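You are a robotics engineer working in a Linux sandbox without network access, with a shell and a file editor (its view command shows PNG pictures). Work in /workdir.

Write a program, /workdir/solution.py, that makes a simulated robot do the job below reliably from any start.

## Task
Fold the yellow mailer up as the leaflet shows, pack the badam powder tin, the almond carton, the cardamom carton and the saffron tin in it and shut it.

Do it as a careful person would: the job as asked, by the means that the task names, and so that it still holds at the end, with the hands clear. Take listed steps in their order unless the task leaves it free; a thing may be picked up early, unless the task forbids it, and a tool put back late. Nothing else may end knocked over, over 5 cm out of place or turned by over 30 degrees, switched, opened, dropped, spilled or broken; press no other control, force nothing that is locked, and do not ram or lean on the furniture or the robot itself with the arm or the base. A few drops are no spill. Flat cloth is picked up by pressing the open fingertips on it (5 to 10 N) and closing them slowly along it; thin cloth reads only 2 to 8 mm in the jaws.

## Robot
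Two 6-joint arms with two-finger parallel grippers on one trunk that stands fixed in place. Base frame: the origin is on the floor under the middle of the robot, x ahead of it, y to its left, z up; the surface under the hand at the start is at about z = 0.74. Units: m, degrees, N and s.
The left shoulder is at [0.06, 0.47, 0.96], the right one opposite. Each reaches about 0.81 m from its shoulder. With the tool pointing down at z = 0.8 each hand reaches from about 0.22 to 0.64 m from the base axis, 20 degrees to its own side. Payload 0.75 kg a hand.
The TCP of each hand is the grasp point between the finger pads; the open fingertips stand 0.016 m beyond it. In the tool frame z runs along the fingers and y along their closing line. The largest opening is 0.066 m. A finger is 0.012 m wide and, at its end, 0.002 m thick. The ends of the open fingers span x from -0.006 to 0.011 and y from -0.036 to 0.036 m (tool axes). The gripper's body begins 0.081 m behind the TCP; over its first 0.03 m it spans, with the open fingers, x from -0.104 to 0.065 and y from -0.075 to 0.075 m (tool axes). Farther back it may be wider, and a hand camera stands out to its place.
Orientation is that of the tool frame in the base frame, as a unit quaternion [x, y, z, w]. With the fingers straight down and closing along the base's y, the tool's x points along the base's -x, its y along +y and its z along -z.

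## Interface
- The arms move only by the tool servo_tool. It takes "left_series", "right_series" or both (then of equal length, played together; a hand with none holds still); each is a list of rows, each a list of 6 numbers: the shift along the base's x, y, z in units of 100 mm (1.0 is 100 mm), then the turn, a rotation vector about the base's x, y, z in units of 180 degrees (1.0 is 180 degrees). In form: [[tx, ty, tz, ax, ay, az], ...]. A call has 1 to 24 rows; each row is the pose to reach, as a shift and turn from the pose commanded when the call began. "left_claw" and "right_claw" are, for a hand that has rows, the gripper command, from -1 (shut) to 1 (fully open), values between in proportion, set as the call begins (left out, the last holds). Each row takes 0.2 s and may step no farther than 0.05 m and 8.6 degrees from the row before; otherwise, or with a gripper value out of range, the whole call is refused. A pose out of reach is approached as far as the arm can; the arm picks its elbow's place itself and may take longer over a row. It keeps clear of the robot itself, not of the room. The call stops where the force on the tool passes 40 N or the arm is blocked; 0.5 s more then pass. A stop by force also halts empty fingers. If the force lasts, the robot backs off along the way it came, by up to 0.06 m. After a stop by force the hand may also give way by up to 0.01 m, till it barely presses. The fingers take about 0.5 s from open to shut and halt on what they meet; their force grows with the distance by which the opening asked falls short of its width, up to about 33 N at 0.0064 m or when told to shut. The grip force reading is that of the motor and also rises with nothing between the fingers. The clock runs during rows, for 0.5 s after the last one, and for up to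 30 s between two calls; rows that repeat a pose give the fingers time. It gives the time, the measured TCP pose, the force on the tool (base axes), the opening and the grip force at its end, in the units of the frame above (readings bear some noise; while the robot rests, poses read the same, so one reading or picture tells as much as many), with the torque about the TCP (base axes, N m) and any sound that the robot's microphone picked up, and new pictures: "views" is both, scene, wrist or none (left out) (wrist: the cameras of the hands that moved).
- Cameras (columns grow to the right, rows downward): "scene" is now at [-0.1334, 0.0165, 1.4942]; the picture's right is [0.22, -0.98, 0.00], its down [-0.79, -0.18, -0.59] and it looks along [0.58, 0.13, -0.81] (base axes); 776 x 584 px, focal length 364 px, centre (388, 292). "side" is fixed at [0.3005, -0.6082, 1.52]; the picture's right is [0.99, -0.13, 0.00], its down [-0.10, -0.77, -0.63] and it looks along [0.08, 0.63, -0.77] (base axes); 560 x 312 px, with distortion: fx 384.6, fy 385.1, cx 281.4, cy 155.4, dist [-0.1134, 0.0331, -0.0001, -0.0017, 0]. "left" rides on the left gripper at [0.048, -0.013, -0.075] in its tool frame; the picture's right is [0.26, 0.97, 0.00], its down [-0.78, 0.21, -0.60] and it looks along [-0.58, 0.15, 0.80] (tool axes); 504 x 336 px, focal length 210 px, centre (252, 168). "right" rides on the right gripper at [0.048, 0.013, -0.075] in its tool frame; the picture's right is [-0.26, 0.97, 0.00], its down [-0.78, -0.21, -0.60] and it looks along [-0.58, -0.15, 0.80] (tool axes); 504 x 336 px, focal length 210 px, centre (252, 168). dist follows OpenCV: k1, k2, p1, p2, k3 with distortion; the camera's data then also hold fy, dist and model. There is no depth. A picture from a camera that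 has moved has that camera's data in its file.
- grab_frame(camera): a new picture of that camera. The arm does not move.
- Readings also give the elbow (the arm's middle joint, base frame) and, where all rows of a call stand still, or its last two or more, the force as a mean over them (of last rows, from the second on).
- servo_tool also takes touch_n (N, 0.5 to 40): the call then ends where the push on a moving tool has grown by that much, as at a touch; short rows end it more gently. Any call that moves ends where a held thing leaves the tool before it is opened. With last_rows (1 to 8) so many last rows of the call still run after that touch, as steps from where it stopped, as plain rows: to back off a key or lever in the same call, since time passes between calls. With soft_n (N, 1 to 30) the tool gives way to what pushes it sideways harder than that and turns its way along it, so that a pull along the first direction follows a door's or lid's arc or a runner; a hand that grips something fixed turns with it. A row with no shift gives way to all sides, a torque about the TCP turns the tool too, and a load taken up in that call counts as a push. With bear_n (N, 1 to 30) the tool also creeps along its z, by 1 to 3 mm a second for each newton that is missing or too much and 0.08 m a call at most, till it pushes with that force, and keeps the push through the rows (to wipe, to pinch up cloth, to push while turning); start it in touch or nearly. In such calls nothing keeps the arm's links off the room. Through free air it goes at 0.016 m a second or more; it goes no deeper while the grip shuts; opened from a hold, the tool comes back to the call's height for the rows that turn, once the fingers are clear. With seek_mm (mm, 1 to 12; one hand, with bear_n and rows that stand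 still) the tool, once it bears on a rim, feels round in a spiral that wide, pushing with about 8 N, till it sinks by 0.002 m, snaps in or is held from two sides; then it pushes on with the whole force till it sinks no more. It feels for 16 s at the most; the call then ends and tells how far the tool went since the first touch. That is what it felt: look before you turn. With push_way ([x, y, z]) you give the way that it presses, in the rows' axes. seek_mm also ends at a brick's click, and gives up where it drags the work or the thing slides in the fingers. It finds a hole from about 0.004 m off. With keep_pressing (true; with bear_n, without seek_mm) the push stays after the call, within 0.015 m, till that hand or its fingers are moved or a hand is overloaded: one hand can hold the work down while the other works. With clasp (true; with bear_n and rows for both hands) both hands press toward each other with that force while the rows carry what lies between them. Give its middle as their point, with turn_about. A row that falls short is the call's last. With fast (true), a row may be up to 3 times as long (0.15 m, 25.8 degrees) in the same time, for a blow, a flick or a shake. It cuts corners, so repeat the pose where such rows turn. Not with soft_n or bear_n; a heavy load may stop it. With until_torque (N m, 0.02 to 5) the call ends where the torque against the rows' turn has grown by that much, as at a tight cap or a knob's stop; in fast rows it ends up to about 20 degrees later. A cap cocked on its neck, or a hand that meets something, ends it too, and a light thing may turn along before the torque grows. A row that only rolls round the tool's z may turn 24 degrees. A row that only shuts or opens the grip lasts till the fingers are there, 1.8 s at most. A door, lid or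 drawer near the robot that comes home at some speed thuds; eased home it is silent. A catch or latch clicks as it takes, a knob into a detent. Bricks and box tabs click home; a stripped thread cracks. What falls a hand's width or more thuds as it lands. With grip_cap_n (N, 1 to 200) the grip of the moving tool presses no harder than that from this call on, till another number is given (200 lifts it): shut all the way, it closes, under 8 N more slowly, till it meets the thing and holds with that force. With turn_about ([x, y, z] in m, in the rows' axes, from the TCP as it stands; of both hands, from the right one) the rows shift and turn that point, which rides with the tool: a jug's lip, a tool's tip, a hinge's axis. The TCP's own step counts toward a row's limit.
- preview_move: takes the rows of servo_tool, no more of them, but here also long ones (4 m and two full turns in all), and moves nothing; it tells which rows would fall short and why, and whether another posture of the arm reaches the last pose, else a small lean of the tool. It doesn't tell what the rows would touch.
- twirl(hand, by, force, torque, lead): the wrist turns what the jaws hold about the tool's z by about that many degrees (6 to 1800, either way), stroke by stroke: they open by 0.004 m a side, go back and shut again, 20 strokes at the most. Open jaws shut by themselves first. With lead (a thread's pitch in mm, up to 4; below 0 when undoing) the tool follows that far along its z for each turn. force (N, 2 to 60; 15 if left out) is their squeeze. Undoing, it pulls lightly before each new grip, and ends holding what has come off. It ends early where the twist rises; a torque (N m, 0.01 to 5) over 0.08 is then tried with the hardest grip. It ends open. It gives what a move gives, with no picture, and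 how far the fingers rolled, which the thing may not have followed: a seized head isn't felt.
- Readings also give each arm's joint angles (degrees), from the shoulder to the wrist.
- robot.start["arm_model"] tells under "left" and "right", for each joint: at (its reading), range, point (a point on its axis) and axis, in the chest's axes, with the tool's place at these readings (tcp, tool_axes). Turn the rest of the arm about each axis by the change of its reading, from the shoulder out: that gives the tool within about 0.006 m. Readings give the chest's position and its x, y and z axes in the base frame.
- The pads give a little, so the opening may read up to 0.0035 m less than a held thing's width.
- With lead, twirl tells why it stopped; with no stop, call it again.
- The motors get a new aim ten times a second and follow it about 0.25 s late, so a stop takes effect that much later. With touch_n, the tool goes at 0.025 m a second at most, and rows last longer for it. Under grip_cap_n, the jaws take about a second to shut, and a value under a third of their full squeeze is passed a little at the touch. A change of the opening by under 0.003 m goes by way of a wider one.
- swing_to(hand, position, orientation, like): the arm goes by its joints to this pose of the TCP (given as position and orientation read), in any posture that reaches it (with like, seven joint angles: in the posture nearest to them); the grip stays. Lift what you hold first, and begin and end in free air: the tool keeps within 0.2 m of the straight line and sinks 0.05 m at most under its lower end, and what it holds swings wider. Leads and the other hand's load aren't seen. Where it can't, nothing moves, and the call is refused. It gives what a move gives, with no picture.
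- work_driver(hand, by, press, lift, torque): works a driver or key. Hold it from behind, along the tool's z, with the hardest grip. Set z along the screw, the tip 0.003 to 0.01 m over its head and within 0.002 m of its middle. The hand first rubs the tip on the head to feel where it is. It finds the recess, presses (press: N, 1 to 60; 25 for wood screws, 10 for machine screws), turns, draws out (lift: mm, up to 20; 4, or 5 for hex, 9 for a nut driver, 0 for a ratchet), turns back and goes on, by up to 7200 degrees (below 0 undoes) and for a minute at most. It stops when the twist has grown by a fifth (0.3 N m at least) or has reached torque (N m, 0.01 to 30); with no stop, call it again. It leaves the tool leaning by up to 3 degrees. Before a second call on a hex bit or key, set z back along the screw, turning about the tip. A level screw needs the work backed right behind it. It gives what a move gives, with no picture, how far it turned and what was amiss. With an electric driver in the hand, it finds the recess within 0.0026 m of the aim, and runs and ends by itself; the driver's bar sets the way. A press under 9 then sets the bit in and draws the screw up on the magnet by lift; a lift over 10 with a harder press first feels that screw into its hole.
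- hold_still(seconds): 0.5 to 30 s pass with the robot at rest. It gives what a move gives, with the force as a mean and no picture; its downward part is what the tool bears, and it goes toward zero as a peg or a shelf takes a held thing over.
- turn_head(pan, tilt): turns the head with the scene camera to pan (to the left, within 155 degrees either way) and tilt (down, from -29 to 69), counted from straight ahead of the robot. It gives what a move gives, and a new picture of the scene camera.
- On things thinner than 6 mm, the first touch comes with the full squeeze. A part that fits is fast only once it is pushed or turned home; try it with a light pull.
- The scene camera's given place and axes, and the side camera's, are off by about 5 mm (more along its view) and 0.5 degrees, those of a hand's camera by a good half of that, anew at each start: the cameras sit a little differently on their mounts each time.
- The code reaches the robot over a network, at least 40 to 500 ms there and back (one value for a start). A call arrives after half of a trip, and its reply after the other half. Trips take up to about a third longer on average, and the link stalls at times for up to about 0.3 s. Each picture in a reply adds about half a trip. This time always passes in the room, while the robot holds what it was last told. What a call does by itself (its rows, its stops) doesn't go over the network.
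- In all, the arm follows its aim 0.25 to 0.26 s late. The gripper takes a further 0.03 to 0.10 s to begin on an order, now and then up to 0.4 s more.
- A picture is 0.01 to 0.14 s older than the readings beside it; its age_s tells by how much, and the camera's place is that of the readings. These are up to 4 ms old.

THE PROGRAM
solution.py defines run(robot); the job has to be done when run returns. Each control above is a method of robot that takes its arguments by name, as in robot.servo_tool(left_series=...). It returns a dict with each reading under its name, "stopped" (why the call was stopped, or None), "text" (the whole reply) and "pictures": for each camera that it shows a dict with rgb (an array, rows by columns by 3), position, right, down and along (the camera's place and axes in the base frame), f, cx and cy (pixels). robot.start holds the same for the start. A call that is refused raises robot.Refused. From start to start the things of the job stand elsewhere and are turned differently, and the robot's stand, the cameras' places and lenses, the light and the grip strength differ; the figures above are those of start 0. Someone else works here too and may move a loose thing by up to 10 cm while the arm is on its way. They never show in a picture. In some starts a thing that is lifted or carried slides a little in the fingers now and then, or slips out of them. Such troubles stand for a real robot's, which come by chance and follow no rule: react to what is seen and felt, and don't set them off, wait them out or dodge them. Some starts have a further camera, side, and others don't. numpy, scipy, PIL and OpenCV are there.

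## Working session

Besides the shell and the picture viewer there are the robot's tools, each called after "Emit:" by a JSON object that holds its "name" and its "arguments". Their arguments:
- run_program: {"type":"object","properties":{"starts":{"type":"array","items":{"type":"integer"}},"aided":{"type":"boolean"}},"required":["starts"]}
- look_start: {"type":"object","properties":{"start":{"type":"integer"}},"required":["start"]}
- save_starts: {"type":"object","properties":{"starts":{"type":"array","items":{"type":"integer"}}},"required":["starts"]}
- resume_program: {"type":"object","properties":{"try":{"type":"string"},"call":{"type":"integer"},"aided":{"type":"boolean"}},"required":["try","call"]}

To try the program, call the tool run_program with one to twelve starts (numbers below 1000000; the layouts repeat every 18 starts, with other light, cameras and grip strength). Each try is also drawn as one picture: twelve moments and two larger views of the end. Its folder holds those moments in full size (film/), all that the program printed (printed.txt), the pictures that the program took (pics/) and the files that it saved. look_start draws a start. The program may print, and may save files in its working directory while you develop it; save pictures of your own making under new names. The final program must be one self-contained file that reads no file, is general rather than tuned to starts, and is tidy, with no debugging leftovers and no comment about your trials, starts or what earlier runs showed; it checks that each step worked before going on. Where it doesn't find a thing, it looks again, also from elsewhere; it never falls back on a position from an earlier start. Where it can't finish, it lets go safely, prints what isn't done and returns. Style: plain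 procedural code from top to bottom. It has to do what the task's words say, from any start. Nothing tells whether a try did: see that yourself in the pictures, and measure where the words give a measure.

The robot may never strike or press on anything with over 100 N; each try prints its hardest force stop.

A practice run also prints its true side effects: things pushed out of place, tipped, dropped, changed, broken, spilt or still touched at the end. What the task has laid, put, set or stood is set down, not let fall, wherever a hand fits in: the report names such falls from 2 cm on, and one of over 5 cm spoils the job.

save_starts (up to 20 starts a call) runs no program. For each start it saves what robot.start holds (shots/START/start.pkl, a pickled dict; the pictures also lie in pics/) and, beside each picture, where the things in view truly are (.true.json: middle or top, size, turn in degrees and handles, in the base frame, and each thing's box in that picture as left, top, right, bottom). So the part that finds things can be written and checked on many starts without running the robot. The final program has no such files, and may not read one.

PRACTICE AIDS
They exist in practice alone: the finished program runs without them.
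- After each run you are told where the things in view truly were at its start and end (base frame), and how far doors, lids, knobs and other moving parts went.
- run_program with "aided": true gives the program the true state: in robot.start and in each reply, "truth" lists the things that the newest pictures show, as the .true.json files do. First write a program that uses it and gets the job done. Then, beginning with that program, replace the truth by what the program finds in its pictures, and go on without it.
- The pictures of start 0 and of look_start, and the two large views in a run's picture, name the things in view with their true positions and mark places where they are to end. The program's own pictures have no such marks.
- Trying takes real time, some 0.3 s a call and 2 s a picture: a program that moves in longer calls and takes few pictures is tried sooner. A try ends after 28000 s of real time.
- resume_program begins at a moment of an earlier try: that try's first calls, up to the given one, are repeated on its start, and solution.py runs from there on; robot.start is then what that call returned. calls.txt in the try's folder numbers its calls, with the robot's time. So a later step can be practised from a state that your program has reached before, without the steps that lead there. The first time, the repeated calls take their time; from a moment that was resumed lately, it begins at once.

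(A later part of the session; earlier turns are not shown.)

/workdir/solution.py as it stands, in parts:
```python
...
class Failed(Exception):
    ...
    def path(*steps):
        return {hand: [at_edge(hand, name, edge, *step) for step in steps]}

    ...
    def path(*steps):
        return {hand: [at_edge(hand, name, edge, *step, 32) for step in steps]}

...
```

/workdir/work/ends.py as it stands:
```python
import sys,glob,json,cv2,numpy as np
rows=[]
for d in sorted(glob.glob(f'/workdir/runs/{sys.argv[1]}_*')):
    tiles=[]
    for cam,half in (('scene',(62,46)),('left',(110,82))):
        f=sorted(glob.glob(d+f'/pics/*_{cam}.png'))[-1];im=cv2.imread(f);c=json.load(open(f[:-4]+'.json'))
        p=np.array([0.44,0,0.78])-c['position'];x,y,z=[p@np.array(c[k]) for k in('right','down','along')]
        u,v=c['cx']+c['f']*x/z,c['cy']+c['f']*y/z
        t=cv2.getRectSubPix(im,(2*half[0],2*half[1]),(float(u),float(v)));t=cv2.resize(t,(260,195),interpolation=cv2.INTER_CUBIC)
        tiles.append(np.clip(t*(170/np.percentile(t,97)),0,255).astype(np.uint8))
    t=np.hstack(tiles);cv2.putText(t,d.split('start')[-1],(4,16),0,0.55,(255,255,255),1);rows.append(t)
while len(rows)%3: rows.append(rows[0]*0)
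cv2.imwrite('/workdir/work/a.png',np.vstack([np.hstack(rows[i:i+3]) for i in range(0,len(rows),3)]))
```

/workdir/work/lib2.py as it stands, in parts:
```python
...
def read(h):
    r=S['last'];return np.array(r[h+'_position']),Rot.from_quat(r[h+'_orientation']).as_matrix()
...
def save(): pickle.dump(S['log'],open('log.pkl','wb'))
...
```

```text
truly, at the end (base frame, m): yellow mailer middle [0.443, -0.002, 0.741], turned -90.0 degrees; yellow mailer inside top [0.447, -0.002, 0.743], turned -90.0 degrees; almond carton middle [0.447, 0.056, 0.753], turned -2.0 degrees; cardamom carton middle [0.448, 0.001, 0.752], turned 0.0 degrees; saffron tin middle [0.416, -0.05, 0.751], turned 162.0 degrees; yellow mailer right wall top middle [0.444, -0.108, 0.804], turned to 94.0 degrees (shut 90.0, open 0.0); yellow mailer left wall top middle [0.443, 0.103, 0.804], turned to 92.6 degrees (shut 90.0, open 0.0); yellow mailer right outer wall middle [0.444, -0.111, 0.773], turned to 89.6 degrees (shut 90.0, open 0.0); yellow mailer left outer wall middle [0.443, 0.106, 0.773], turned to 89.6 degrees (shut 90.0, open 0.0); yellow mailer right front ear middle [0.406, -0.108, 0.773], turned to 89.6 degrees (shut 90.0, open 0.0); yellow mailer right lid wing middle [0.444, -0.1, 0.779], turned to 88.8 degrees (shut 90.0, open 0.0); yellow mailer left lid wing middle [0.442, 0.095, 0.779], turned to 88.4 degrees (shut 90.0, open 0.0); yellow mailer right inner wall middle [0.444, -0.104, 0.773], turned to 85.6 degrees (shut 90.0, open 0.0); yellow mailer left front ear middle [0.405, 0.102, 0.773], turned to 89.6 degrees (shut 90.0, open 0.0); yellow mailer left inner wall middle [0.443, 0.099, 0.773], turned to 87.4 degrees (shut 90.0, open 0.0); yellow mailer left back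 ear middle [0.479, 0.103, 0.771], turned to 89.6 degrees (shut 90.0, open 0.0)
truly, parts that move: yellow mailer left inner wall turns from 90 (shut) to 0 (open) degrees: 0 at the start, 0 to 110.5 on the way, 87.4 at the end; yellow mailer left wall top turns from 90 (shut) to 0 (open) degrees: 0 at the start, -0.9 to 99.3 on the way, 92.6 at the end; yellow mailer left outer wall turns from 90 (shut) to 0 (open) degrees: 0 at the start, -8.3 to 93.5 on the way, 89.6 at the end; yellow mailer left back ear turns from 90 (shut) to 0 (open) degrees: 0 at the start, -18.2 to 132.9 on the way, 89.6 at the end; yellow mailer left front ear turns from 90 (shut) to 0 (open) degrees: -0 at the start, -27.4 to 140.7 on the way, 89.6 at the end; yellow mailer left lid wing turns from 90 (shut) to 0 (open) degrees: 0 at the start, -0.5 to 90.9 on the way, 88.4 at the end; yellow mailer back wall turns from 90 (shut) to 0 (open) degrees: -0 at the start, -0 to 100.5 on the way, 86.5 at the end; yellow mailer front wall turns from 90 (shut) to 0 (open) degrees: 0 at the start, 0 to 146.2 on the way, 87.9 at the end
The mailer is folded, packed and shut.

start 123457: the program ran to its end; ended at 1412 s after 431 calls; force stops 0; side effects: none; picture: runs/103_start123457/film.png
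truly, at the start (base frame, m): yellow mailer middle [0.322, -0.011, 0.741], turned -83.0 degrees; badam powder tin middle [0.375, 0.282, 0.753], turned 122.0 degrees; yellow mailer inside top [0.326, -0.011, 0.743], turned -83.0 degrees; almond carton middle [0.599, 0.227, 0.75], turned 6.0 degrees; cardamom carton middle [0.347, -0.328, 0.749], turned 124.0 degrees; saffron tin middle [0.517, -0.237, 0.748], turned -144.0 degrees; yellow mailer right outer wall middle [0.34, -0.15, 0.741], turned to 0.0 degrees (shut 90.0, open 0.0); yellow mailer right back ear middle [0.435, -0.132, 0.741], turned to 0.0 degrees (shut 90.0, open 0.0); yellow mailer right wall top middle [0.345, -0.184, 0.741], turned to 0.0 degrees (shut 90.0, open 0.0); yellow mailer right inner wall middle [0.349, -0.218, 0.741], turned to 0.0 degrees (shut 90.0, open 0.0); yellow mailer right front ear middle [0.244, -0.157, 0.741], turned to -0.0 degrees (shut 90.0, open 0.0); yellow mailer right lid wing middle [0.532, -0.105, 0.741], turned to 0.0 degrees (shut 90.0, open 0.0); yellow mailer back wall middle [0.419, 0.002, 0.741], turned to -0.0 degrees (shut 90.0, open 0.0); yellow mailer front wall middle [0.225, -0.024, 0.741], turned to 0.0 degrees (shut 90.0, open 0.0); yellow mailer lid middle [0.515, 0.014, 0.741], turned to -0.0 degrees (shut 90.0, open 0.0); yellow mailer left outer wall middle [0.304, 0.128, 0.741], turned to 0.0 degrees (shut 90.0, open 0.0)
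truly, at the end (base frame, m): yellow mailer middle [0.439, 0.008, 0.741], turned -89.0 degrees; badam powder tin middle [0.464, -0.047, 0.756], turned 67.0 degrees; yellow mailer inside top [0.443, 0.008, 0.743], turned -89.0 degrees; almond carton middle [0.441, 0.065, 0.753], turned -3.0 degrees; cardamom carton middle [0.441, 0.012, 0.752], turned 179.0 degrees; saffron tin middle [0.409, -0.04, 0.751], turned -80.0 degrees; yellow mailer left wall top middle [0.436, 0.113, 0.804], turned to 93.1 degrees (shut 90.0, open 0.0); yellow mailer right wall top middle [0.441, -0.098, 0.804], turned to 94.0 degrees (shut 90.0, open 0.0); yellow mailer left outer wall middle [0.436, 0.116, 0.773], turned to 89.6 degrees (shut 90.0, open 0.0); yellow mailer right outer wall middle [0.441, -0.101, 0.773], turned to 89.6 degrees (shut 90.0, open 0.0); yellow mailer left lid wing middle [0.436, 0.105, 0.779], turned to 88.9 degrees (shut 90.0, open 0.0); yellow mailer right lid wing middle [0.441, -0.09, 0.779], turned to 88.8 degrees (shut 90.0, open 0.0); yellow mailer right front ear middle [0.404, -0.098, 0.772], turned to 89.6 degrees (shut 90.0, open 0.0); yellow mailer left inner wall middle [0.436, 0.109, 0.773], turned to 86.3 degrees (shut 90.0, open 0.0); yellow mailer right inner wall middle [0.441, -0.094, 0.773], turned to 85.5 degrees (shut 90.0, open 0.0); yellow mailer left front ear middle [0.399, 0.112, 0.772], turned to 89.6 degrees (shut 90.0, open 0.0)
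truly, parts that move: yellow mailer right outer wall turns from 90 (shut) to 0 (open) degrees: 0 at the start, -4.3 to 90.4 on the way, 89.6 at the end; yellow mailer right back ear turns from 90 (shut) to 0 (open) degrees: 0 at the start, -7.9 to 131.6 on the way, 89.6 at the end; yellow mailer right wall top turns from 90 (shut) to 0 (open) degrees: 0 at the start, -1 to 99.4 on the way, 94 at the end; yellow mailer right inner wall turns from 90 (shut) to 0 (open) degrees: 0 at the start, -0.5 to 109.4 on the way, 85.5 at the end; yellow mailer right front ear turns from 90 (shut) to 0 (open) degrees: -0 at the start, -34.9 to 138.6 on the way, 89.6 at the end; yellow mailer right lid wing turns from 90 (shut) to 0 (open) degrees: 0 at the start, -5.8 to 92 on the way, 88.8 at the end; yellow mailer back wall turns from 90 (shut) to 0 (open) degrees: -0 at the start, -0 to 101.2 on the way, 85.4 at the end; yellow mailer front wall turns from 90 (shut) to 0 (open) degrees: 0 at the start, 0 to 148.6 on the way, 89.3 at the end
The mailer is folded, packed and shut.

start 271828: the program ran to its end; ended at 1382 s after 494 calls; force stops 0; side effects: none; picture: runs/103_start271828/film.png
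truly, at the start (base frame, m): yellow mailer middle [0.301, -0.082, 0.741], turned -97.0 degrees; badam powder tin middle [0.623, 0.135, 0.753], turned 163.0 degrees; yellow mailer inside top [0.305, -0.082, 0.743], turned -97.0 degrees; almond carton middle [0.458, 0.22, 0.75], turned -21.0 degrees; cardamom carton middle [0.579, -0.295, 0.749], turned 50.0 degrees; saffron tin middle [0.421, -0.409, 0.748], turned 83.0 degrees; yellow mailer left wall top middle [0.321, 0.092, 0.741], turned to 0.0 degrees (shut 90.0, open 0.0); yellow mailer left outer wall middle [0.317, 0.058, 0.741], turned to 0.0 degrees (shut 90.0, open 0.0); yellow mailer left inner wall middle [0.325, 0.126, 0.741], turned to 0.0 degrees (shut 90.0, open 0.0); yellow mailer left back ear middle [0.412, 0.041, 0.741], turned to 0.0 degrees (shut 90.0, open 0.0); yellow mailer right back ear middle [0.382, -0.227, 0.741], turned to 0.0 degrees (shut 90.0, open 0.0); yellow mailer left front ear middle [0.22, 0.063, 0.741], turned to -0.0 degrees (shut 90.0, open 0.0); yellow mailer right lid wing middle [0.482, -0.224, 0.741], turned to 0.0 degrees (shut 90.0, open 0.0); yellow mailer right outer wall middle [0.285, -0.221, 0.741], turned to 0.0 degrees (shut 90.0, open 0.0); yellow mailer right wall top middle [0.281, -0.255, 0.741], turned to 0.0 degrees (shut 90.0, open 0.0); yellow mailer right inner wall middle [0.277, -0.289, 0.741], turned to 0.0 degrees (shut 90.0, open 0.0)
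truly, at the end (base frame, m): yellow mailer middle [0.449, -0.002, 0.741], turned -89.0 degrees; badam powder tin middle [0.479, -0.053, 0.756], turned 111.0 degrees; yellow mailer inside top [0.453, -0.001, 0.743], turned -89.0 degrees; almond carton middle [0.452, 0.056, 0.753], turned -3.0 degrees; cardamom carton middle [0.453, 0.001, 0.752], turned 0.0 degrees; saffron tin middle [0.42, -0.05, 0.751], turned 144.0 degrees; yellow mailer right wall top middle [0.45, -0.107, 0.804], turned to 94.3 degrees (shut 90.0, open 0.0); yellow mailer left wall top middle [0.447, 0.104, 0.804], turned to 92.8 degrees (shut 90.0, open 0.0); yellow mailer right outer wall middle [0.45, -0.11, 0.773], turned to 89.6 degrees (shut 90.0, open 0.0); yellow mailer left outer wall middle [0.447, 0.107, 0.773], turned to 89.6 degrees (shut 90.0, open 0.0); yellow mailer right front ear middle [0.413, -0.107, 0.772], turned to 89.6 degrees (shut 90.0, open 0.0); yellow mailer right lid wing middle [0.449, -0.099, 0.779], turned to 88.0 degrees (shut 90.0, open 0.0); yellow mailer right inner wall middle [0.45, -0.103, 0.773], turned to 86.0 degrees (shut 90.0, open 0.0); yellow mailer left lid wing middle [0.447, 0.096, 0.779], turned to 88.2 degrees (shut 90.0, open 0.0); yellow mailer left inner wall middle [0.447, 0.1, 0.773], turned to 87.3 degrees (shut 90.0, open 0.0); yellow mailer left front ear middle [0.41, 0.103, 0.772], turned to 89.6 degrees (shut 90.0, open 0.0)
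truly, parts that move: yellow mailer left wall top turns from 90 (shut) to 0 (open) degrees: 0 at the start, -0.9 to 99.6 on the way, 92.8 at the end; yellow mailer left outer wall turns from 90 (shut) to 0 (open) degrees: 0 at the start, -2.1 to 94 on the way, 89.6 at the end; yellow mailer left inner wall turns from 90 (shut) to 0 (open) degrees: 0 at the start, 0 to 109.8 on the way, 87.3 at the end; yellow mailer left back ear turns from 90 (shut) to 0 (open) degrees: 0 at the start, -17.6 to 132 on the way, 89.5 at the end; yellow mailer right back ear turns from 90 (shut) to 0 (open) degrees: 0 at the start, -7 to 131.5 on the way, 89.6 at the end; yellow mailer left front ear turns from 90 (shut) to 0 (open) degrees: -0 at the start, -36.6 to 142.1 on the way, 89.6 at the end; yellow mailer right lid wing turns from 90 (shut) to 0 (open) degrees: 0 at the start, -3 to 92.3 on the way, 88 at the end; yellow mailer right outer wall turns from 90 (shut) to 0 (open) degrees: 0 at the start, -3.4 to 90.4 on the way, 89.6 at the end
The mailer is folded, packed and shut.

start 555001: the program ran to its end; ended at 1295 s after 414 calls; force stops 0; side effects: none; picture: runs/103_start555001/film.png
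truly, at the start (base frame, m): yellow mailer middle [0.313, -0.042, 0.741], turned -104.0 degrees; badam powder tin middle [0.368, 0.327, 0.753], turned 16.0 degrees; yellow mailer inside top [0.317, -0.043, 0.743], turned -104.0 degrees; almond carton middle [0.535, 0.247, 0.75], turned -34.0 degrees; cardamom carton middle [0.494, -0.319, 0.749], turned -54.0 degrees; saffron tin middle [0.28, -0.326, 0.748], turned 71.0 degrees; yellow mailer left outer wall middle [0.347, 0.094, 0.741], turned to 0.0 degrees (shut 90.0, open 0.0); yellow mailer left wall top middle [0.355, 0.128, 0.741], turned to 0.0 degrees (shut 90.0, open 0.0); yellow mailer left inner wall middle [0.364, 0.161, 0.741], turned to 0.0 degrees (shut 90.0, open 0.0); yellow mailer left front ear middle [0.252, 0.112, 0.741], turned to -0.0 degrees (shut 90.0, open 0.0); yellow mailer left back ear middle [0.44, 0.066, 0.741], turned to 0.0 degrees (shut 90.0, open 0.0); yellow mailer front wall middle [0.218, -0.018, 0.741], turned to 0.0 degrees (shut 90.0, open 0.0); yellow mailer back wall middle [0.408, -0.065, 0.741], turned to -0.0 degrees (shut 90.0, open 0.0); yellow mailer left lid wing middle [0.532, 0.028, 0.741], turned to 0.0 degrees (shut 90.0, open 0.0); yellow mailer right outer wall middle [0.279, -0.178, 0.741], turned to 0.0 degrees (shut 90.0, open 0.0); yellow mailer right wall top middle [0.271, -0.211, 0.741], turned to 0.0 degrees (shut 90.0, open 0.0)
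truly, at the end (base frame, m): yellow mailer middle [0.438, 0.003, 0.741], turned -88.0 degrees; badam powder tin middle [0.473, -0.049, 0.756], turned -32.0 degrees; yellow mailer inside top [0.442, 0.003, 0.743], turned -88.0 degrees; almond carton middle [0.442, 0.064, 0.753], turned -3.0 degrees; cardamom carton middle [0.441, 0.006, 0.752], turned 1.0 degrees; saffron tin middle [0.41, -0.047, 0.751], turned 164.0 degrees; yellow mailer left wall top middle [0.435, 0.108, 0.804], turned to 93.1 degrees (shut 90.0, open 0.0); yellow mailer right wall top middle [0.442, -0.102, 0.804], turned to 94.1 degrees (shut 90.0, open 0.0); yellow mailer left outer wall middle [0.435, 0.112, 0.773], turned to 89.6 degrees (shut 90.0, open 0.0); yellow mailer right outer wall middle [0.442, -0.105, 0.773], turned to 89.6 degrees (shut 90.0, open 0.0); yellow mailer left lid wing middle [0.435, 0.101, 0.779], turned to 88.9 degrees (shut 90.0, open 0.0); yellow mailer right front ear middle [0.404, -0.103, 0.772], turned to 89.6 degrees (shut 90.0, open 0.0); yellow mailer right lid wing middle [0.441, -0.094, 0.779], turned to 88.8 degrees (shut 90.0, open 0.0); yellow mailer left inner wall middle [0.435, 0.105, 0.773], turned to 86.3 degrees (shut 90.0, open 0.0); yellow mailer right inner wall middle [0.441, -0.098, 0.773], turned to 85.4 degrees (shut 90.0, open 0.0); yellow mailer left front ear middle [0.398, 0.107, 0.772], turned to 89.6 degrees (shut 90.0, open 0.0)
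truly, parts that move: yellow mailer left outer wall turns from 90 (shut) to 0 (open) degrees: 0 at the start, -2.7 to 93 on the way, 89.6 at the end; yellow mailer left wall top turns from 90 (shut) to 0 (open) degrees: 0 at the start, -0.9 to 99.6 on the way, 93.1 at the end; yellow mailer left inner wall turns from 90 (shut) to 0 (open) degrees: 0 at the start, -0.2 to 107.4 on the way, 86.3 at the end; yellow mailer left front ear turns from 90 (shut) to 0 (open) degrees: -0 at the start, -36.7 to 140.4 on the way, 89.6 at the end; yellow mailer left back ear turns from 90 (shut) to 0 (open) degrees: 0 at the start, -20.8 to 133.6 on the way, 89.6 at the end; yellow mailer front wall turns from 90 (shut) to 0 (open) degrees: 0 at the start, 0 to 149 on the way, 88.7 at the end; yellow mailer back wall turns from 90 (shut) to 0 (open) degrees: -0 at the start, -0 to 100.9 on the way, 86.2 at the end; yellow mailer left lid wing turns from 90 (shut) to 0 (open) degrees: 0 at the start, -0.2 to 91.1 on the way, 88.9 at the end
The mailer is folded, packed and shut.

start 777773: the program ran to its end; ended at 1270 s after 434 calls; force stops 0; side effects: none; picture: runs/103_start777773/film.png
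truly, at the start (base frame, m): yellow mailer middle [0.315, -0.056, 0.741], turned -74.0 degrees; badam powder tin middle [0.356, 0.249, 0.753], turned -62.0 degrees; yellow mailer inside top [0.319, -0.054, 0.743], turned -74.0 degrees; almond carton middle [0.504, 0.233, 0.75], turned 94.0 degrees; cardamom carton middle [0.509, -0.289, 0.749], turned -153.0 degrees; saffron tin middle [0.37, -0.375, 0.748], turned 129.0 degrees; yellow mailer right outer wall middle [0.353, -0.19, 0.741], turned to 0.0 degrees (shut 90.0, open 0.0); yellow mailer right wall top middle [0.362, -0.224, 0.741], turned to 0.0 degrees (shut 90.0, open 0.0); yellow mailer left back ear middle [0.372, 0.1, 0.741], turned to 0.0 degrees (shut 90.0, open 0.0); yellow mailer right inner wall middle [0.372, -0.257, 0.741], turned to 0.0 degrees (shut 90.0, open 0.0); yellow mailer right back ear middle [0.445, -0.159, 0.741], turned to 0.0 degrees (shut 90.0, open 0.0); yellow mailer left wall top middle [0.268, 0.113, 0.741], turned to 0.0 degrees (shut 90.0, open 0.0); yellow mailer left outer wall middle [0.277, 0.079, 0.741], turned to 0.0 degrees (shut 90.0, open 0.0); yellow mailer left inner wall middle [0.259, 0.146, 0.741], turned to 0.0 degrees (shut 90.0, open 0.0); yellow mailer right front ear middle [0.258, -0.211, 0.741], turned to -0.0 degrees (shut 90.0, open 0.0); yellow mailer left lid wing middle [0.471, 0.113, 0.741], turned to 0.0 degrees (shut 90.0, open 0.0)
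truly, at the end (base frame, m): yellow mailer middle [0.447, 0.002, 0.741], turned -90.0 degrees; badam powder tin middle [0.477, -0.051, 0.756], turned -119.0 degrees; yellow mailer inside top [0.451, 0.002, 0.743], turned -90.0 degrees; almond carton middle [0.451, 0.061, 0.753], turned 176.0 degrees; cardamom carton middle [0.449, 0.006, 0.752], turned -1.0 degrees; yellow mailer right wall top middle [0.448, -0.104, 0.804], turned to 93.9 degrees (shut 90.0, open 0.0); yellow mailer left wall top middle [0.447, 0.107, 0.804], turned to 92.5 degrees (shut 90.0, open 0.0); yellow mailer right outer wall middle [0.448, -0.107, 0.773], turned to 89.6 degrees (shut 90.0, open 0.0); yellow mailer left outer wall middle [0.447, 0.11, 0.773], turned to 89.6 degrees (shut 90.0, open 0.0); yellow mailer right lid wing middle [0.447, -0.096, 0.779], turned to 88.3 degrees (shut 90.0, open 0.0); yellow mailer left lid wing middle [0.447, 0.099, 0.779], turned to 88.3 degrees (shut 90.0, open 0.0); yellow mailer left front ear middle [0.41, 0.107, 0.772], turned to 89.6 degrees (shut 90.0, open 0.0); yellow mailer right inner wall middle [0.448, -0.1, 0.773], turned to 86.1 degrees (shut 90.0, open 0.0); yellow mailer left inner wall middle [0.447, 0.103, 0.773], turned to 87.5 degrees (shut 90.0, open 0.0); yellow mailer left back ear middle [0.483, 0.107, 0.771], turned to 89.6 degrees (shut 90.0, open 0.0); yellow mailer right back ear middle [0.484, -0.103, 0.771], turned to 89.6 degrees (shut 90.0, open 0.0)
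truly, parts that move: yellow mailer right outer wall turns from 90 (shut) to 0 (open) degrees: 0 at the start, -2.5 to 90.4 on the way, 89.6 at the end; yellow mailer right wall top turns from 90 (shut) to 0 (open) degrees: 0 at the start, -0.5 to 99.3 on the way, 93.9 at the end; yellow mailer left back ear turns from 90 (shut) to 0 (open) degrees: 0 at the start, -21.6 to 131.8 on the way, 89.6 at the end; yellow mailer right inner wall turns from 90 (shut) to 0 (open) degrees: 0 at the start, -0.1 to 110.6 on the way, 86.1 at the end; yellow mailer right back ear turns from 90 (shut) to 0 (open) degrees: 0 at the start, -8.1 to 132.4 on the way, 89.6 at the end; yellow mailer left wall top turns from 90 (shut) to 0 (open) degrees: 0 at the start, -0.9 to 99.5 on the way, 92.5 at the end; yellow mailer left outer wall turns from 90 (shut) to 0 (open) degrees: 0 at the start, -3.3 to 93 on the way, 89.6 at the end; yellow mailer left inner wall turns from 90 (shut) to 0 (open) degrees: 0 at the start, -0.3 to 111.3 on the way, 87.5 at the end
The mailer is folded, packed and shut.

start 90210: the program ran to its end; ended at 1380 s after 421 calls; force stops 0; side effects: none; picture: runs/103_start90210/film.png
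truly, at the start (base frame, m): yellow mailer middle [0.319, 0.048, 0.741], turned -99.0 degrees; badam powder tin middle [0.33, 0.346, 0.753], turned -143.0 degrees; yellow mailer inside top [0.323, 0.047, 0.743], turned -99.0 degrees; almond carton middle [0.553, 0.246, 0.75], turned 149.0 degrees; cardamom carton middle [0.538, -0.277, 0.749], turned 51.0 degrees; saffron tin middle [0.346, -0.323, 0.748], turned -17.0 degrees; yellow mailer left outer wall middle [0.342, 0.186, 0.741], turned to 0.0 degrees (shut 90.0, open 0.0); yellow mailer left wall top middle [0.348, 0.22, 0.741], turned to 0.0 degrees (shut 90.0, open 0.0); yellow mailer left back ear middle [0.437, 0.165, 0.741], turned to 0.0 degrees (shut 90.0, open 0.0); yellow mailer left inner wall middle [0.354, 0.254, 0.741], turned to 0.0 degrees (shut 90.0, open 0.0); yellow mailer left front ear middle [0.246, 0.197, 0.741], turned to -0.0 degrees (shut 90.0, open 0.0); yellow mailer back wall middle [0.416, 0.032, 0.741], turned to -0.0 degrees (shut 90.0, open 0.0); yellow mailer left lid wing middle [0.533, 0.135, 0.741], turned to 0.0 degrees (shut 90.0, open 0.0); yellow mailer front wall middle [0.223, 0.064, 0.741], turned to 0.0 degrees (shut 90.0, open 0.0); yellow mailer lid middle [0.511, 0.016, 0.741], turned to -0.0 degrees (shut 90.0, open 0.0); yellow mailer right wall top middle [0.291, -0.125, 0.741], turned to 0.0 degrees (shut 90.0, open 0.0)
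truly, at the end (base frame, m): yellow mailer middle [0.433, 0.0, 0.741], turned -89.0 degrees; badam powder tin middle [0.466, -0.051, 0.756], turned 167.0 degrees; yellow mailer inside top [0.437, 0.0, 0.743], turned -89.0 degrees; almond carton middle [0.436, 0.057, 0.753], turned 175.0 degrees; cardamom carton middle [0.436, 0.004, 0.752], turned -180.0 degrees; saffron tin middle [0.402, -0.048, 0.751], turned 45.0 degrees; yellow mailer right wall top middle [0.435, -0.105, 0.804], turned to 93.7 degrees (shut 90.0, open 0.0); yellow mailer left wall top middle [0.431, 0.105, 0.804], turned to 92.6 degrees (shut 90.0, open 0.0); yellow mailer right outer wall middle [0.435, -0.109, 0.773], turned to 89.6 degrees (shut 90.0, open 0.0); yellow mailer left outer wall middle [0.431, 0.108, 0.773], turned to 89.6 degrees (shut 90.0, open 0.0); yellow mailer right front ear middle [0.398, -0.106, 0.773], turned to 89.6 degrees (shut 90.0, open 0.0); yellow mailer right lid wing middle [0.435, -0.098, 0.779], turned to 88.5 degrees (shut 90.0, open 0.0); yellow mailer right inner wall middle [0.435, -0.102, 0.773], turned to 86.1 degrees (shut 90.0, open 0.0); yellow mailer left lid wing middle [0.43, 0.098, 0.779], turned to 88.6 degrees (shut 90.0, open 0.0); yellow mailer left inner wall middle [0.431, 0.102, 0.773], turned to 87.2 degrees (shut 90.0, open 0.0); yellow mailer left front ear middle [0.393, 0.104, 0.773], turned to 89.6 degrees (shut 90.0, open 0.0)
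truly, parts that move: yellow mailer left outer wall turns from 90 (shut) to 0 (open) degrees: 0 at the start, -2.2 to 93.3 on the way, 89.6 at the end; yellow mailer left wall top turns from 90 (shut) to 0 (open) degrees: 0 at the start, -0.9 to 99.5 on the way, 92.6 at the end; yellow mailer left back ear turns from 90 (shut) to 0 (open) degrees: 0 at the start, -22.5 to 131.6 on the way, 89.5 at the end; yellow mailer left inner wall turns from 90 (shut) to 0 (open) degrees: 0 at the start, 0 to 109.4 on the way, 87.2 at the end; yellow mailer left front ear turns from 90 (shut) to 0 (open) degrees: -0 at the start, -30.9 to 140.2 on the way, 89.6 at the end; yellow mailer back wall turns from 90 (shut) to 0 (open) degrees: -0 at the start, -0 to 101 on the way, 85.5 at the end; yellow mailer left lid wing turns from 90 (shut) to 0 (open) degrees: 0 at the start, -0.1 to 90.8 on the way, 88.6 at the end; yellow mailer front wall turns from 90 (shut) to 0 (open) degrees: 0 at the start, 0 to 147.6 on the way, 88.2 at the end
The mailer is folded, packed and shut.

start 64007: the program ran to its end; ended at 1233 s after 425 calls; force stops 0; side effects: none; picture: runs/103_start64007/film.png
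truly, at the start (base frame, m): yellow mailer middle [0.321, -0.003, 0.741], turned -98.0 degrees; badam powder tin middle [0.38, 0.342, 0.753], turned 95.0 degrees; yellow mailer inside top [0.325, -0.004, 0.743], turned -98.0 degrees; almond carton middle [0.574, 0.343, 0.75], turned 0.0 degrees; cardamom carton middle [0.383, -0.333, 0.749], turned 102.0 degrees; saffron tin middle [0.276, -0.314, 0.748], turned -88.0 degrees; yellow mailer left outer wall middle [0.341, 0.135, 0.741], turned to 0.0 degrees (shut 90.0, open 0.0); yellow mailer left wall top middle [0.346, 0.17, 0.741], turned to 0.0 degrees (shut 90.0, open 0.0); yellow mailer right outer wall middle [0.301, -0.142, 0.741], turned to 0.0 degrees (shut 90.0, open 0.0); yellow mailer right wall top middle [0.296, -0.176, 0.741], turned to 0.0 degrees (shut 90.0, open 0.0); yellow mailer right inner wall middle [0.291, -0.21, 0.741], turned to 0.0 degrees (shut 90.0, open 0.0); yellow mailer left inner wall middle [0.351, 0.204, 0.741], turned to 0.0 degrees (shut 90.0, open 0.0); yellow mailer left back ear middle [0.436, 0.116, 0.741], turned to 0.0 degrees (shut 90.0, open 0.0); yellow mailer right back ear middle [0.397, -0.151, 0.741], turned to 0.0 degrees (shut 90.0, open 0.0); yellow mailer left front ear middle [0.245, 0.144, 0.741], turned to -0.0 degrees (shut 90.0, open 0.0); yellow mailer right front ear middle [0.206, -0.123, 0.741], turned to -0.0 degrees (shut 90.0, open 0.0)
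truly, at the end (base frame, m): yellow mailer middle [0.44, 0.002, 0.741], turned -92.0 degrees; yellow mailer inside top [0.444, 0.002, 0.743], turned -92.0 degrees; almond carton middle [0.447, 0.062, 0.753], turned -8.0 degrees; cardamom carton middle [0.441, 0.006, 0.752], turned 178.0 degrees; saffron tin middle [0.407, -0.045, 0.751], turned 1.0 degrees; yellow mailer left wall top middle [0.444, 0.107, 0.804], turned to 92.3 degrees (shut 90.0, open 0.0); yellow mailer right wall top middle [0.437, -0.103, 0.804], turned to 94.2 degrees (shut 90.0, open 0.0); yellow mailer left outer wall middle [0.444, 0.111, 0.773], turned to 89.6 degrees (shut 90.0, open 0.0); yellow mailer left front ear middle [0.406, 0.108, 0.773], turned to 89.6 degrees (shut 90.0, open 0.0); yellow mailer left lid wing middle [0.443, 0.1, 0.779], turned to 88.7 degrees (shut 90.0, open 0.0); yellow mailer right outer wall middle [0.437, -0.106, 0.773], turned to 89.6 degrees (shut 90.0, open 0.0); yellow mailer left inner wall middle [0.444, 0.104, 0.773], turned to 87.3 degrees (shut 90.0, open 0.0); yellow mailer right lid wing middle [0.437, -0.095, 0.779], turned to 88.8 degrees (shut 90.0, open 0.0); yellow mailer right front ear middle [0.4, -0.102, 0.773], turned to 89.6 degrees (shut 90.0, open 0.0); yellow mailer right inner wall middle [0.437, -0.099, 0.773], turned to 85.4 degrees (shut 90.0, open 0.0); yellow mailer left back ear middle [0.48, 0.106, 0.771], turned to 89.6 degrees (shut 90.0, open 0.0)
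truly, parts that move: yellow mailer left outer wall turns from 90 (shut) to 0 (open) degrees: 0 at the start, -2.3 to 93.4 on the way, 89.6 at the end; yellow mailer left wall top turns from 90 (shut) to 0 (open) degrees: 0 at the start, -0.7 to 99.3 on the way, 92.3 at the end; yellow mailer right outer wall turns from 90 (shut) to 0 (open) degrees: 0 at the start, -2 to 90.4 on the way, 89.6 at the end; yellow mailer right wall top turns from 90 (shut) to 0 (open) degrees: 0 at the start, 0 to 99.6 on the way, 94.2 at the end; yellow mailer right inner wall turns from 90 (shut) to 0 (open) degrees: 0 at the start, -0.1 to 107.6 on the way, 85.4 at the end; yellow mailer left inner wall turns from 90 (shut) to 0 (open) degrees: 0 at the start, 0 to 109.6 on the way, 87.3 at the end; yellow mailer left back ear turns from 90 (shut) to 0 (open) degrees: 0 at the start, -22.4 to 131.2 on the way, 89.6 at the end; yellow mailer right back ear turns from 90 (shut) to 0 (open) degrees: 0 at the start, -7.6 to 133 on the way, 89.6 at the end
The mailer is folded, packed and shut.
```

```bash
cd /workdir && python3 work/ends.py 103; python3 - <<'E'
from PIL import Image, ImageDraw
import numpy as np, glob, os, collections
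tiles=[]
for d in sorted(glob.glob('runs/102_start*'))+sorted(glob.glob('runs/103_start*')):
    g=collections.defaultdict(set)
    for f in glob.glob(d+'/pics/*.png'):
        n,c=os.path.basename(f)[:-4].split('_'); g[int(n)].add(c)
    single=[n for n in sorted(g) if g[n] in ({'left'},{'right'})]
    n=single[-1]; c=list(g[n])[0]
    im=Image.open(f'{d}/pics/{n:03d}_{c}.png').convert('RGB').crop((130,20,390,280))
    im=Image.fromarray(np.clip(np.array(im)*1.4,0,255).astype('uint8'))
    ImageDraw.Draw(im).text((4,4),d.split('start')[1],fill='white'); tiles.append(im)
    print(d, len(single), open(d+'/calls.txt').read().count('turn_head'), open(d+'/printed.txt').read().strip()[-60:])
o=Image.new('RGB',(6*260,4*260))
for i,t in enumerate(tiles): o.paste(t,(i%6*260,i//6*260))
o.save('work/b.png')
E
cmp solution.py runs/103_start810/solution.py && echo same; grep -v "servo_tool$\|swing_to$\|turn_head$\|hold_still$" runs/10[23]_start*/calls.txt | head
```

```text
runs/102_start800 18 12 The mailer is folded, packed and shut.
runs/102_start801 18 12 The mailer is folded, packed and shut.
runs/102_start802 18 12 The mailer is folded, packed and shut.
runs/102_start803 18 12 The mailer is folded, packed and shut.
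runs/102_start804 14 10 The mailer is folded, packed and shut.
runs/102_start805 16 11 The mailer is folded, packed and shut.
runs/102_start806 16 11 The mailer is folded, packed and shut.
runs/102_start807 18 12 The mailer is folded, packed and shut.
runs/102_start808 12 9 The mailer is folded, packed and shut.
runs/102_start809 12 9 The mailer is folded, packed and shut.
runs/102_start813 16 11 The mailer is folded, packed and shut.
runs/102_start816 17 12 The mailer is folded, packed and shut.
runs/103_start123457 16 11 The mailer is folded, packed and shut.
runs/103_start271828 22 14 The mailer is folded, packed and shut.
runs/103_start555001 14 10 The mailer is folded, packed and shut.
runs/103_start64007 14 10 The mailer is folded, packed and shut.
runs/103_start777773 16 11 The mailer is folded, packed and shut.
runs/103_start810 18 12 The mailer is folded, packed and shut.
runs/103_start811 18 12 The mailer is folded, packed and shut.
runs/103_start812 18 12 The mailer is folded, packed and shut.
runs/103_start814 14 10 The mailer is folded, packed and shut.
runs/103_start815 16 11 The mailer is folded, packed and shut.
runs/103_start817 16 11 The mailer is folded, packed and shut.
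runs/103_start90210 14 10 The mailer is folded, packed and shut.
same
```

View /workdir/work/b.png

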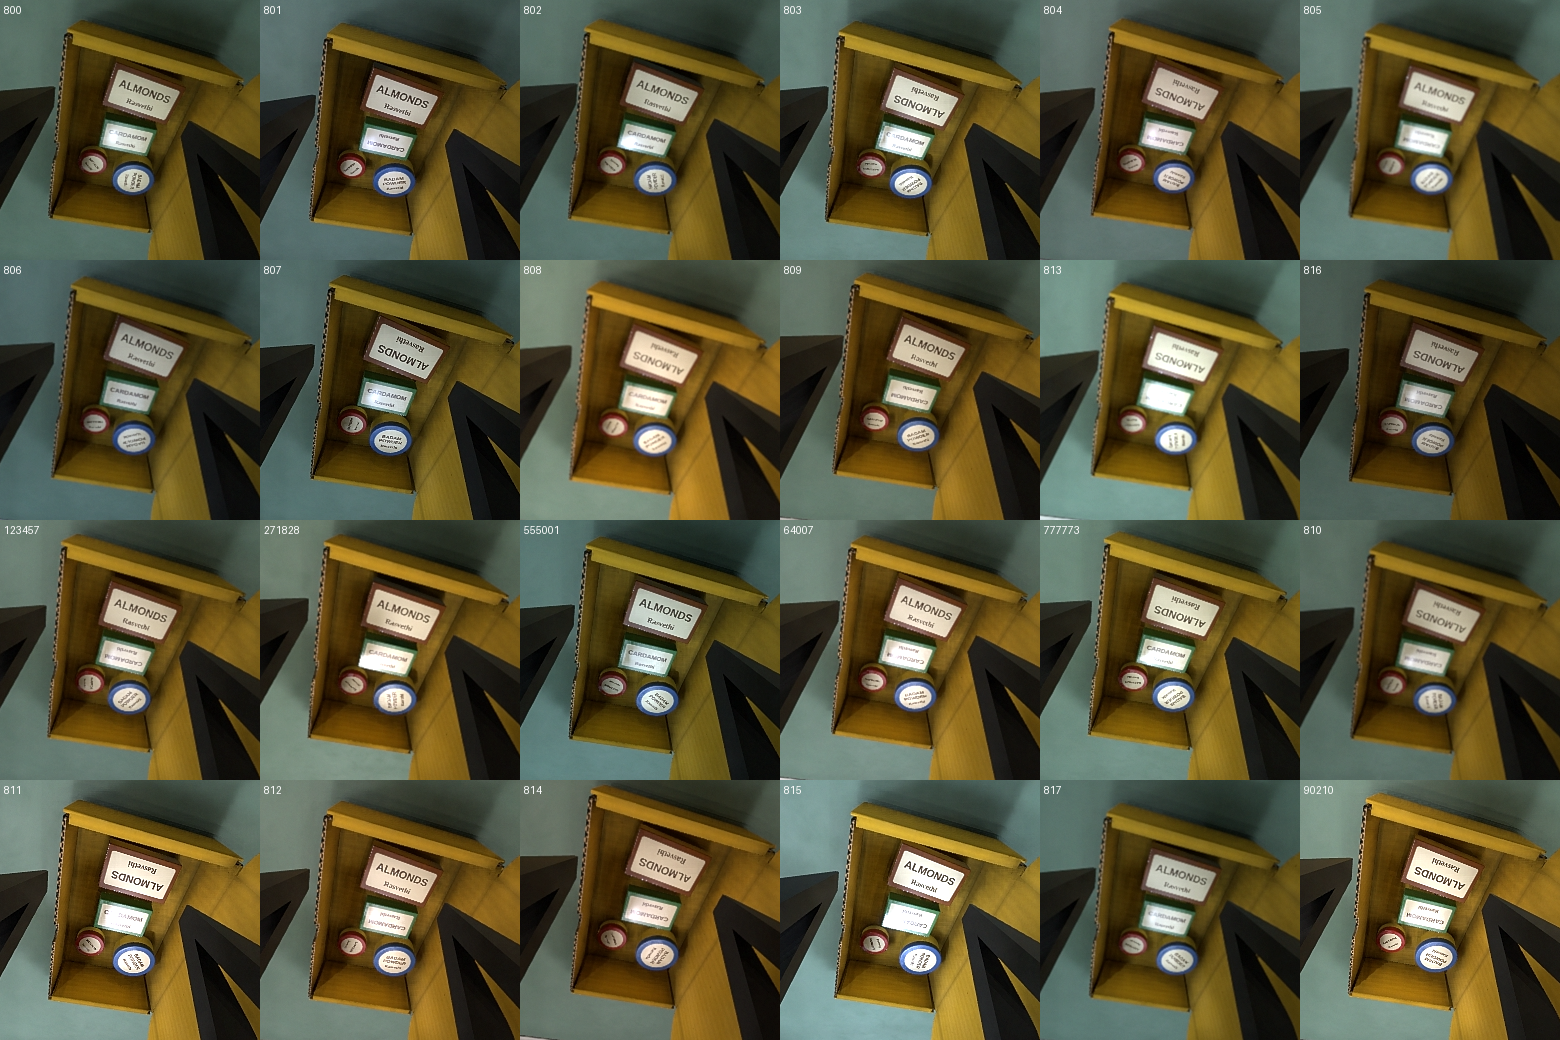

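View /workdir/work/a.png

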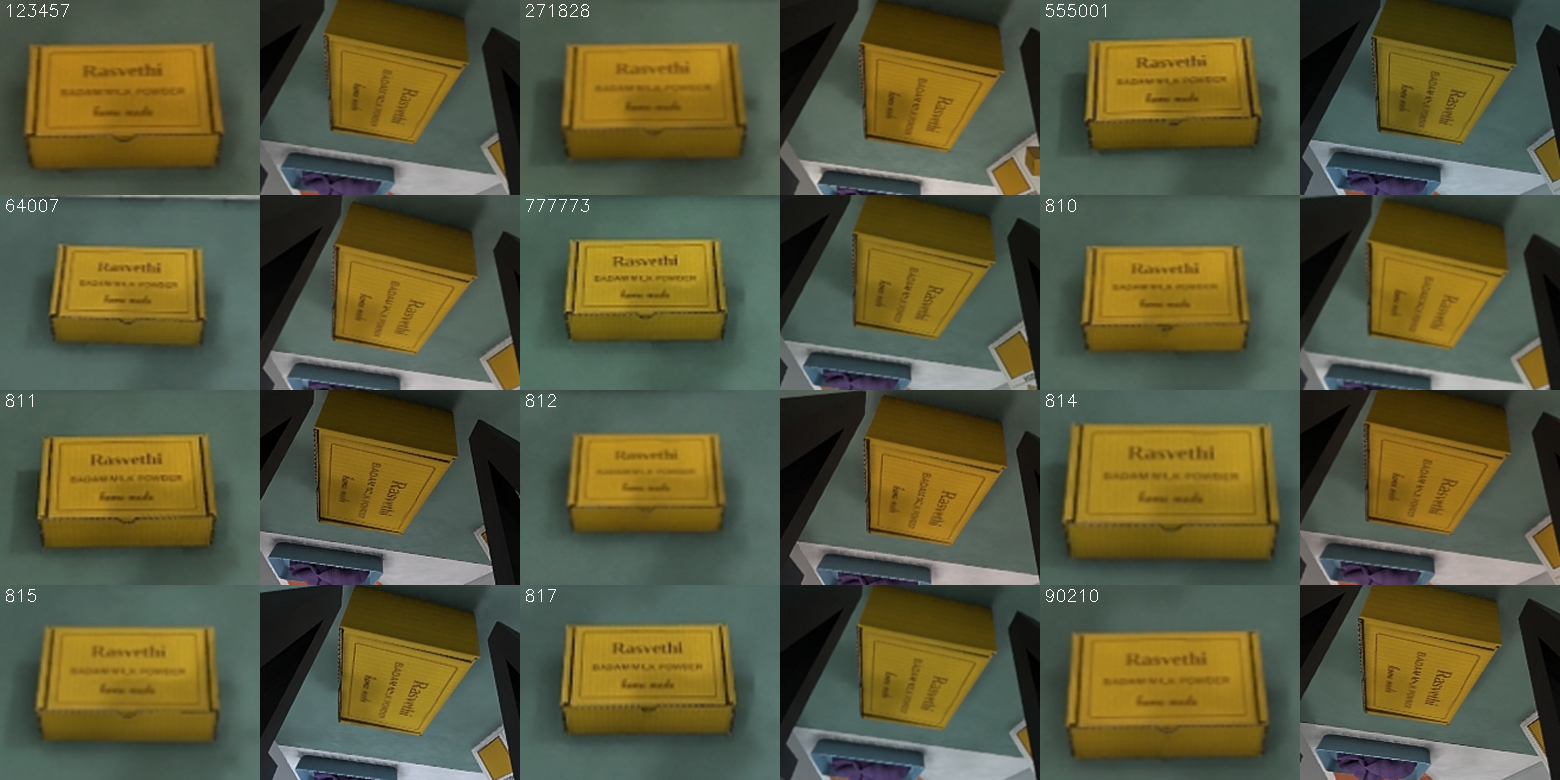

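```bash
cd /workdir && python3 - <<'E'
from PIL import Image, ImageDraw
import numpy as np, glob, os, collections
tiles=[]
for d in ['runs/102_start816','runs/103_start271828']:
    g=collections.defaultdict(set)
    for f in glob.glob(d+'/pics/*.png'):
        n,c=os.path.basename(f)[:-4].split('_'); g[int(n)].add(c)
    for n in [n for n in sorted(g) if len(g[n])==1]:
        c=list(g[n])[0]
        im=Image.open(f'{d}/pics/{n:03d}_{c}.png').convert('RGB')
        if c=='scene': im=im.crop((190,140,590,407))
        im=Image.fromarray(np.clip(np.array(im.resize((210,140)))*1.4,0,255).astype('uint8'))
        ImageDraw.Draw(im).text((4,4),f"{d.split('start')[1]} {n}",fill='white'); tiles.append(im)
    while len(tiles)%9: tiles.append(Image.new('RGB',(210,140)))
o=Image.new('RGB',(9*210,len(tiles)//9*140))
for i,t in enumerate(tiles): o.paste(t,(i%9*210,i//9*140))
o.save('work/b.png')
E
```

```text
(no output)
```

View /workdir/work/b.png

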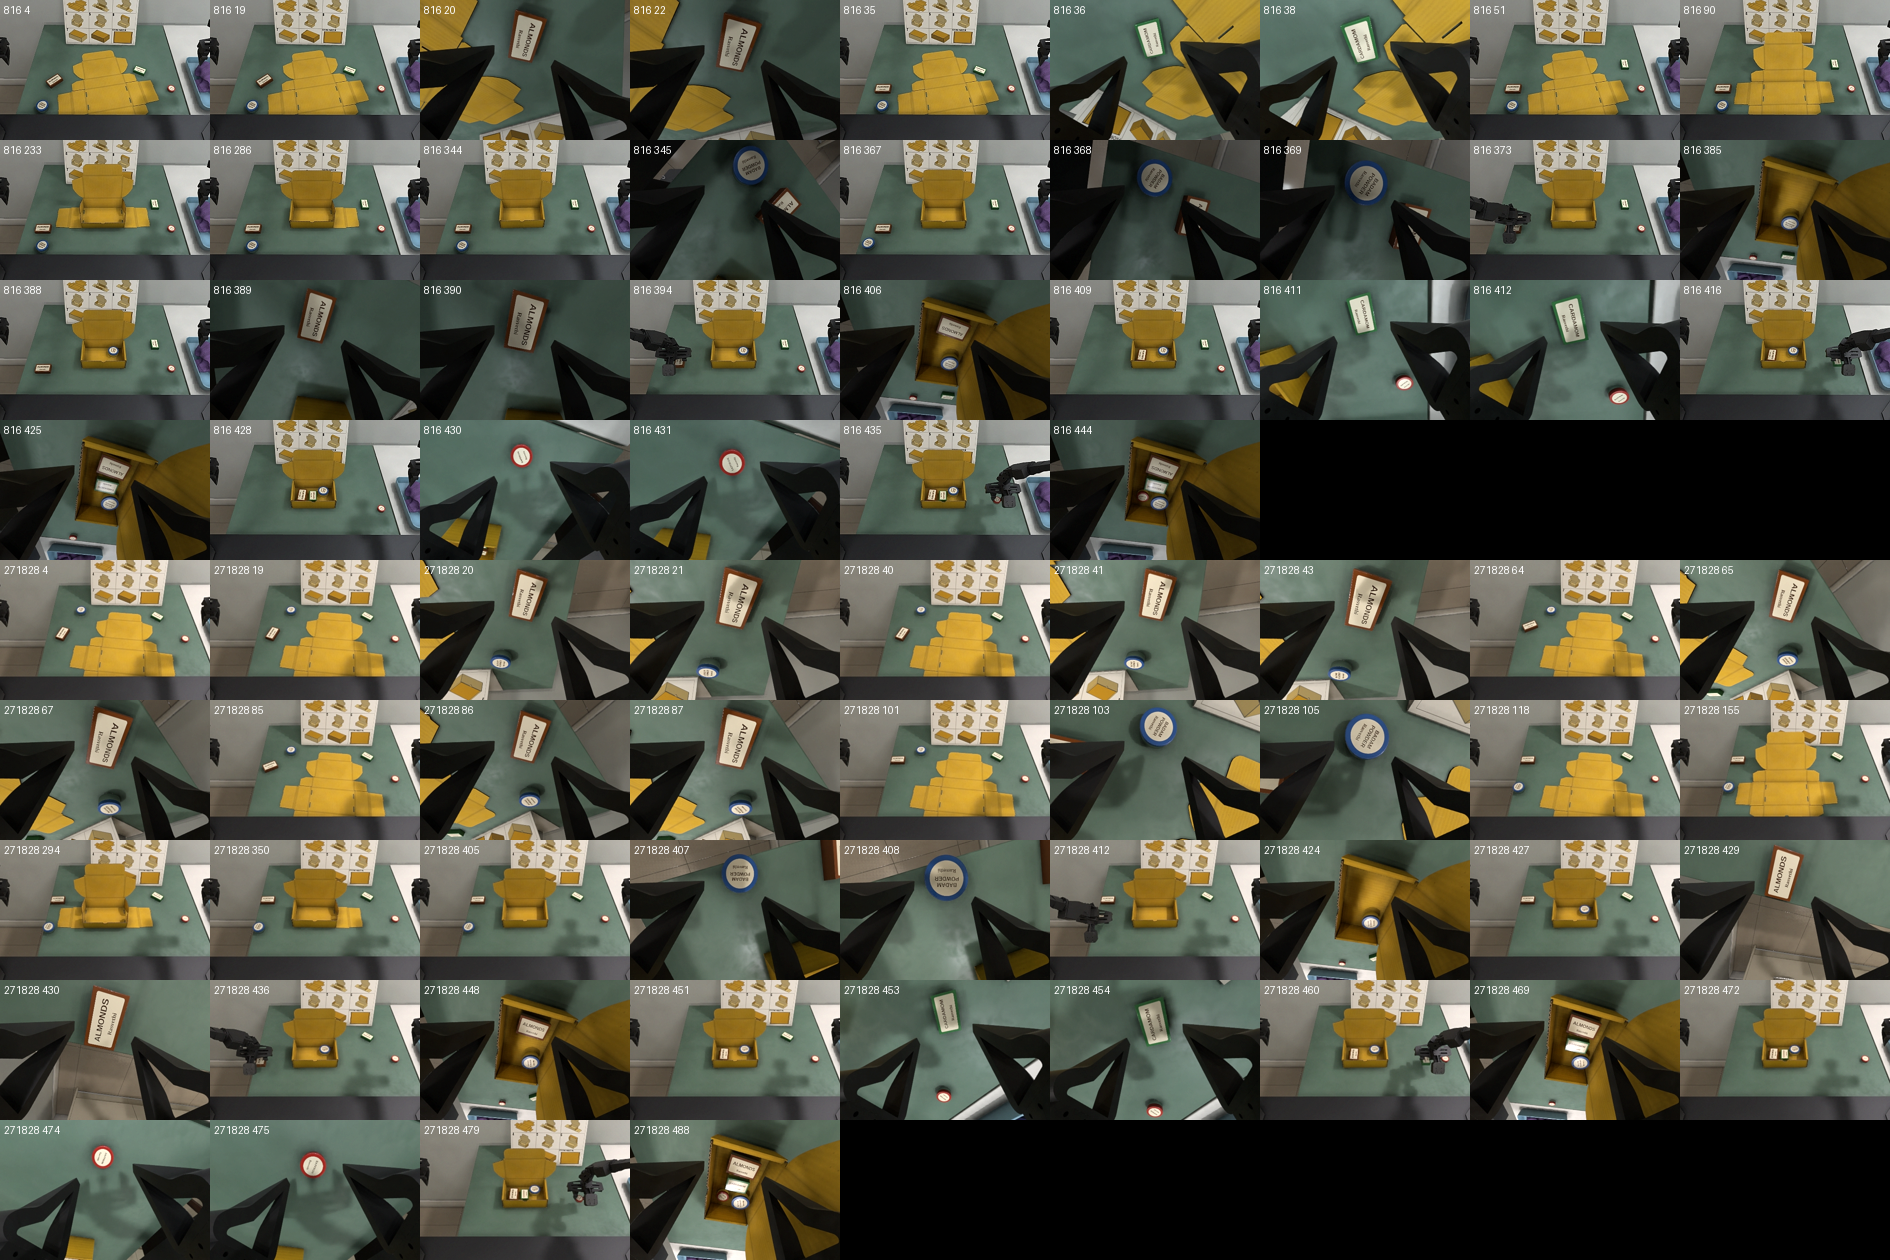

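```bash
cd /workdir && sed -n 18,102p runs/103_start271828/calls.txt | paste - - - - | column -t | cut -c1-150; echo; ls runs/102_start802/pics | grep png | awk -F_ '$1>17 && $1<90' | tr '\n' ' '; echo; cat work/full.sh; cat work/mk.sh; ls src work | tr '\n' ' '
```

```text
019_scene.png 020_left.png 022_left.png 033_scene.png 034_left.png 035_left.png 050_scene.png 053_left.png 054_left.png 068_scene.png 079_left.png 079_right.png 079_scene.png 089_left.png 089_right.png 089_scene.png 
#!/bin/bash
/workdir/work/mk.sh <<'X'
def main(robot):
    note(robot.start);job(robot);ask('hold_still',seconds=30);peek();say('end')
X
#!/bin/bash
# usage: work/mk.sh < main.py  : builds a development solution.py from src/
cd /workdir; cat src/[a-z]_*.py src/dev.py - > solution.py; python3 -c "import ast;ast.parse(open('solution.py').read())"
src: a_arm.py b_card.py c_see.py d_goods.py dev.py e_fold.py g_lid.py h_job.py  work: L.py S.py a.png b.png blank.png calib.pkl calibx.pkl chk.py close.py closeups.pkl cu.py curl_main.py dry.py drypack.py e.py ed.py ends.py errors.npy film.py final.py fit1.py fit2.py fit3.py fit4.py fit5.py fit6.py fit7.py fit8.py fit9.py full.sh fw.py fw2.py fw3.py fw4.py geo.py inside.py kin.py lg.py lib0.py lib1.py lib2.py looks.py m.py m2.py mk.sh mont.py moved.py o.sh pic.py plan.py plate.py q.py sag.pkl sag.py sag2.py sag3.py seq.py sheet.py sheet0.png sheet1.png shots.py sl.py sum.py sweep.py t.py t1.py t2.py t3.py tabs.py tl.py v.py vis0.py bash: column: command not found
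```

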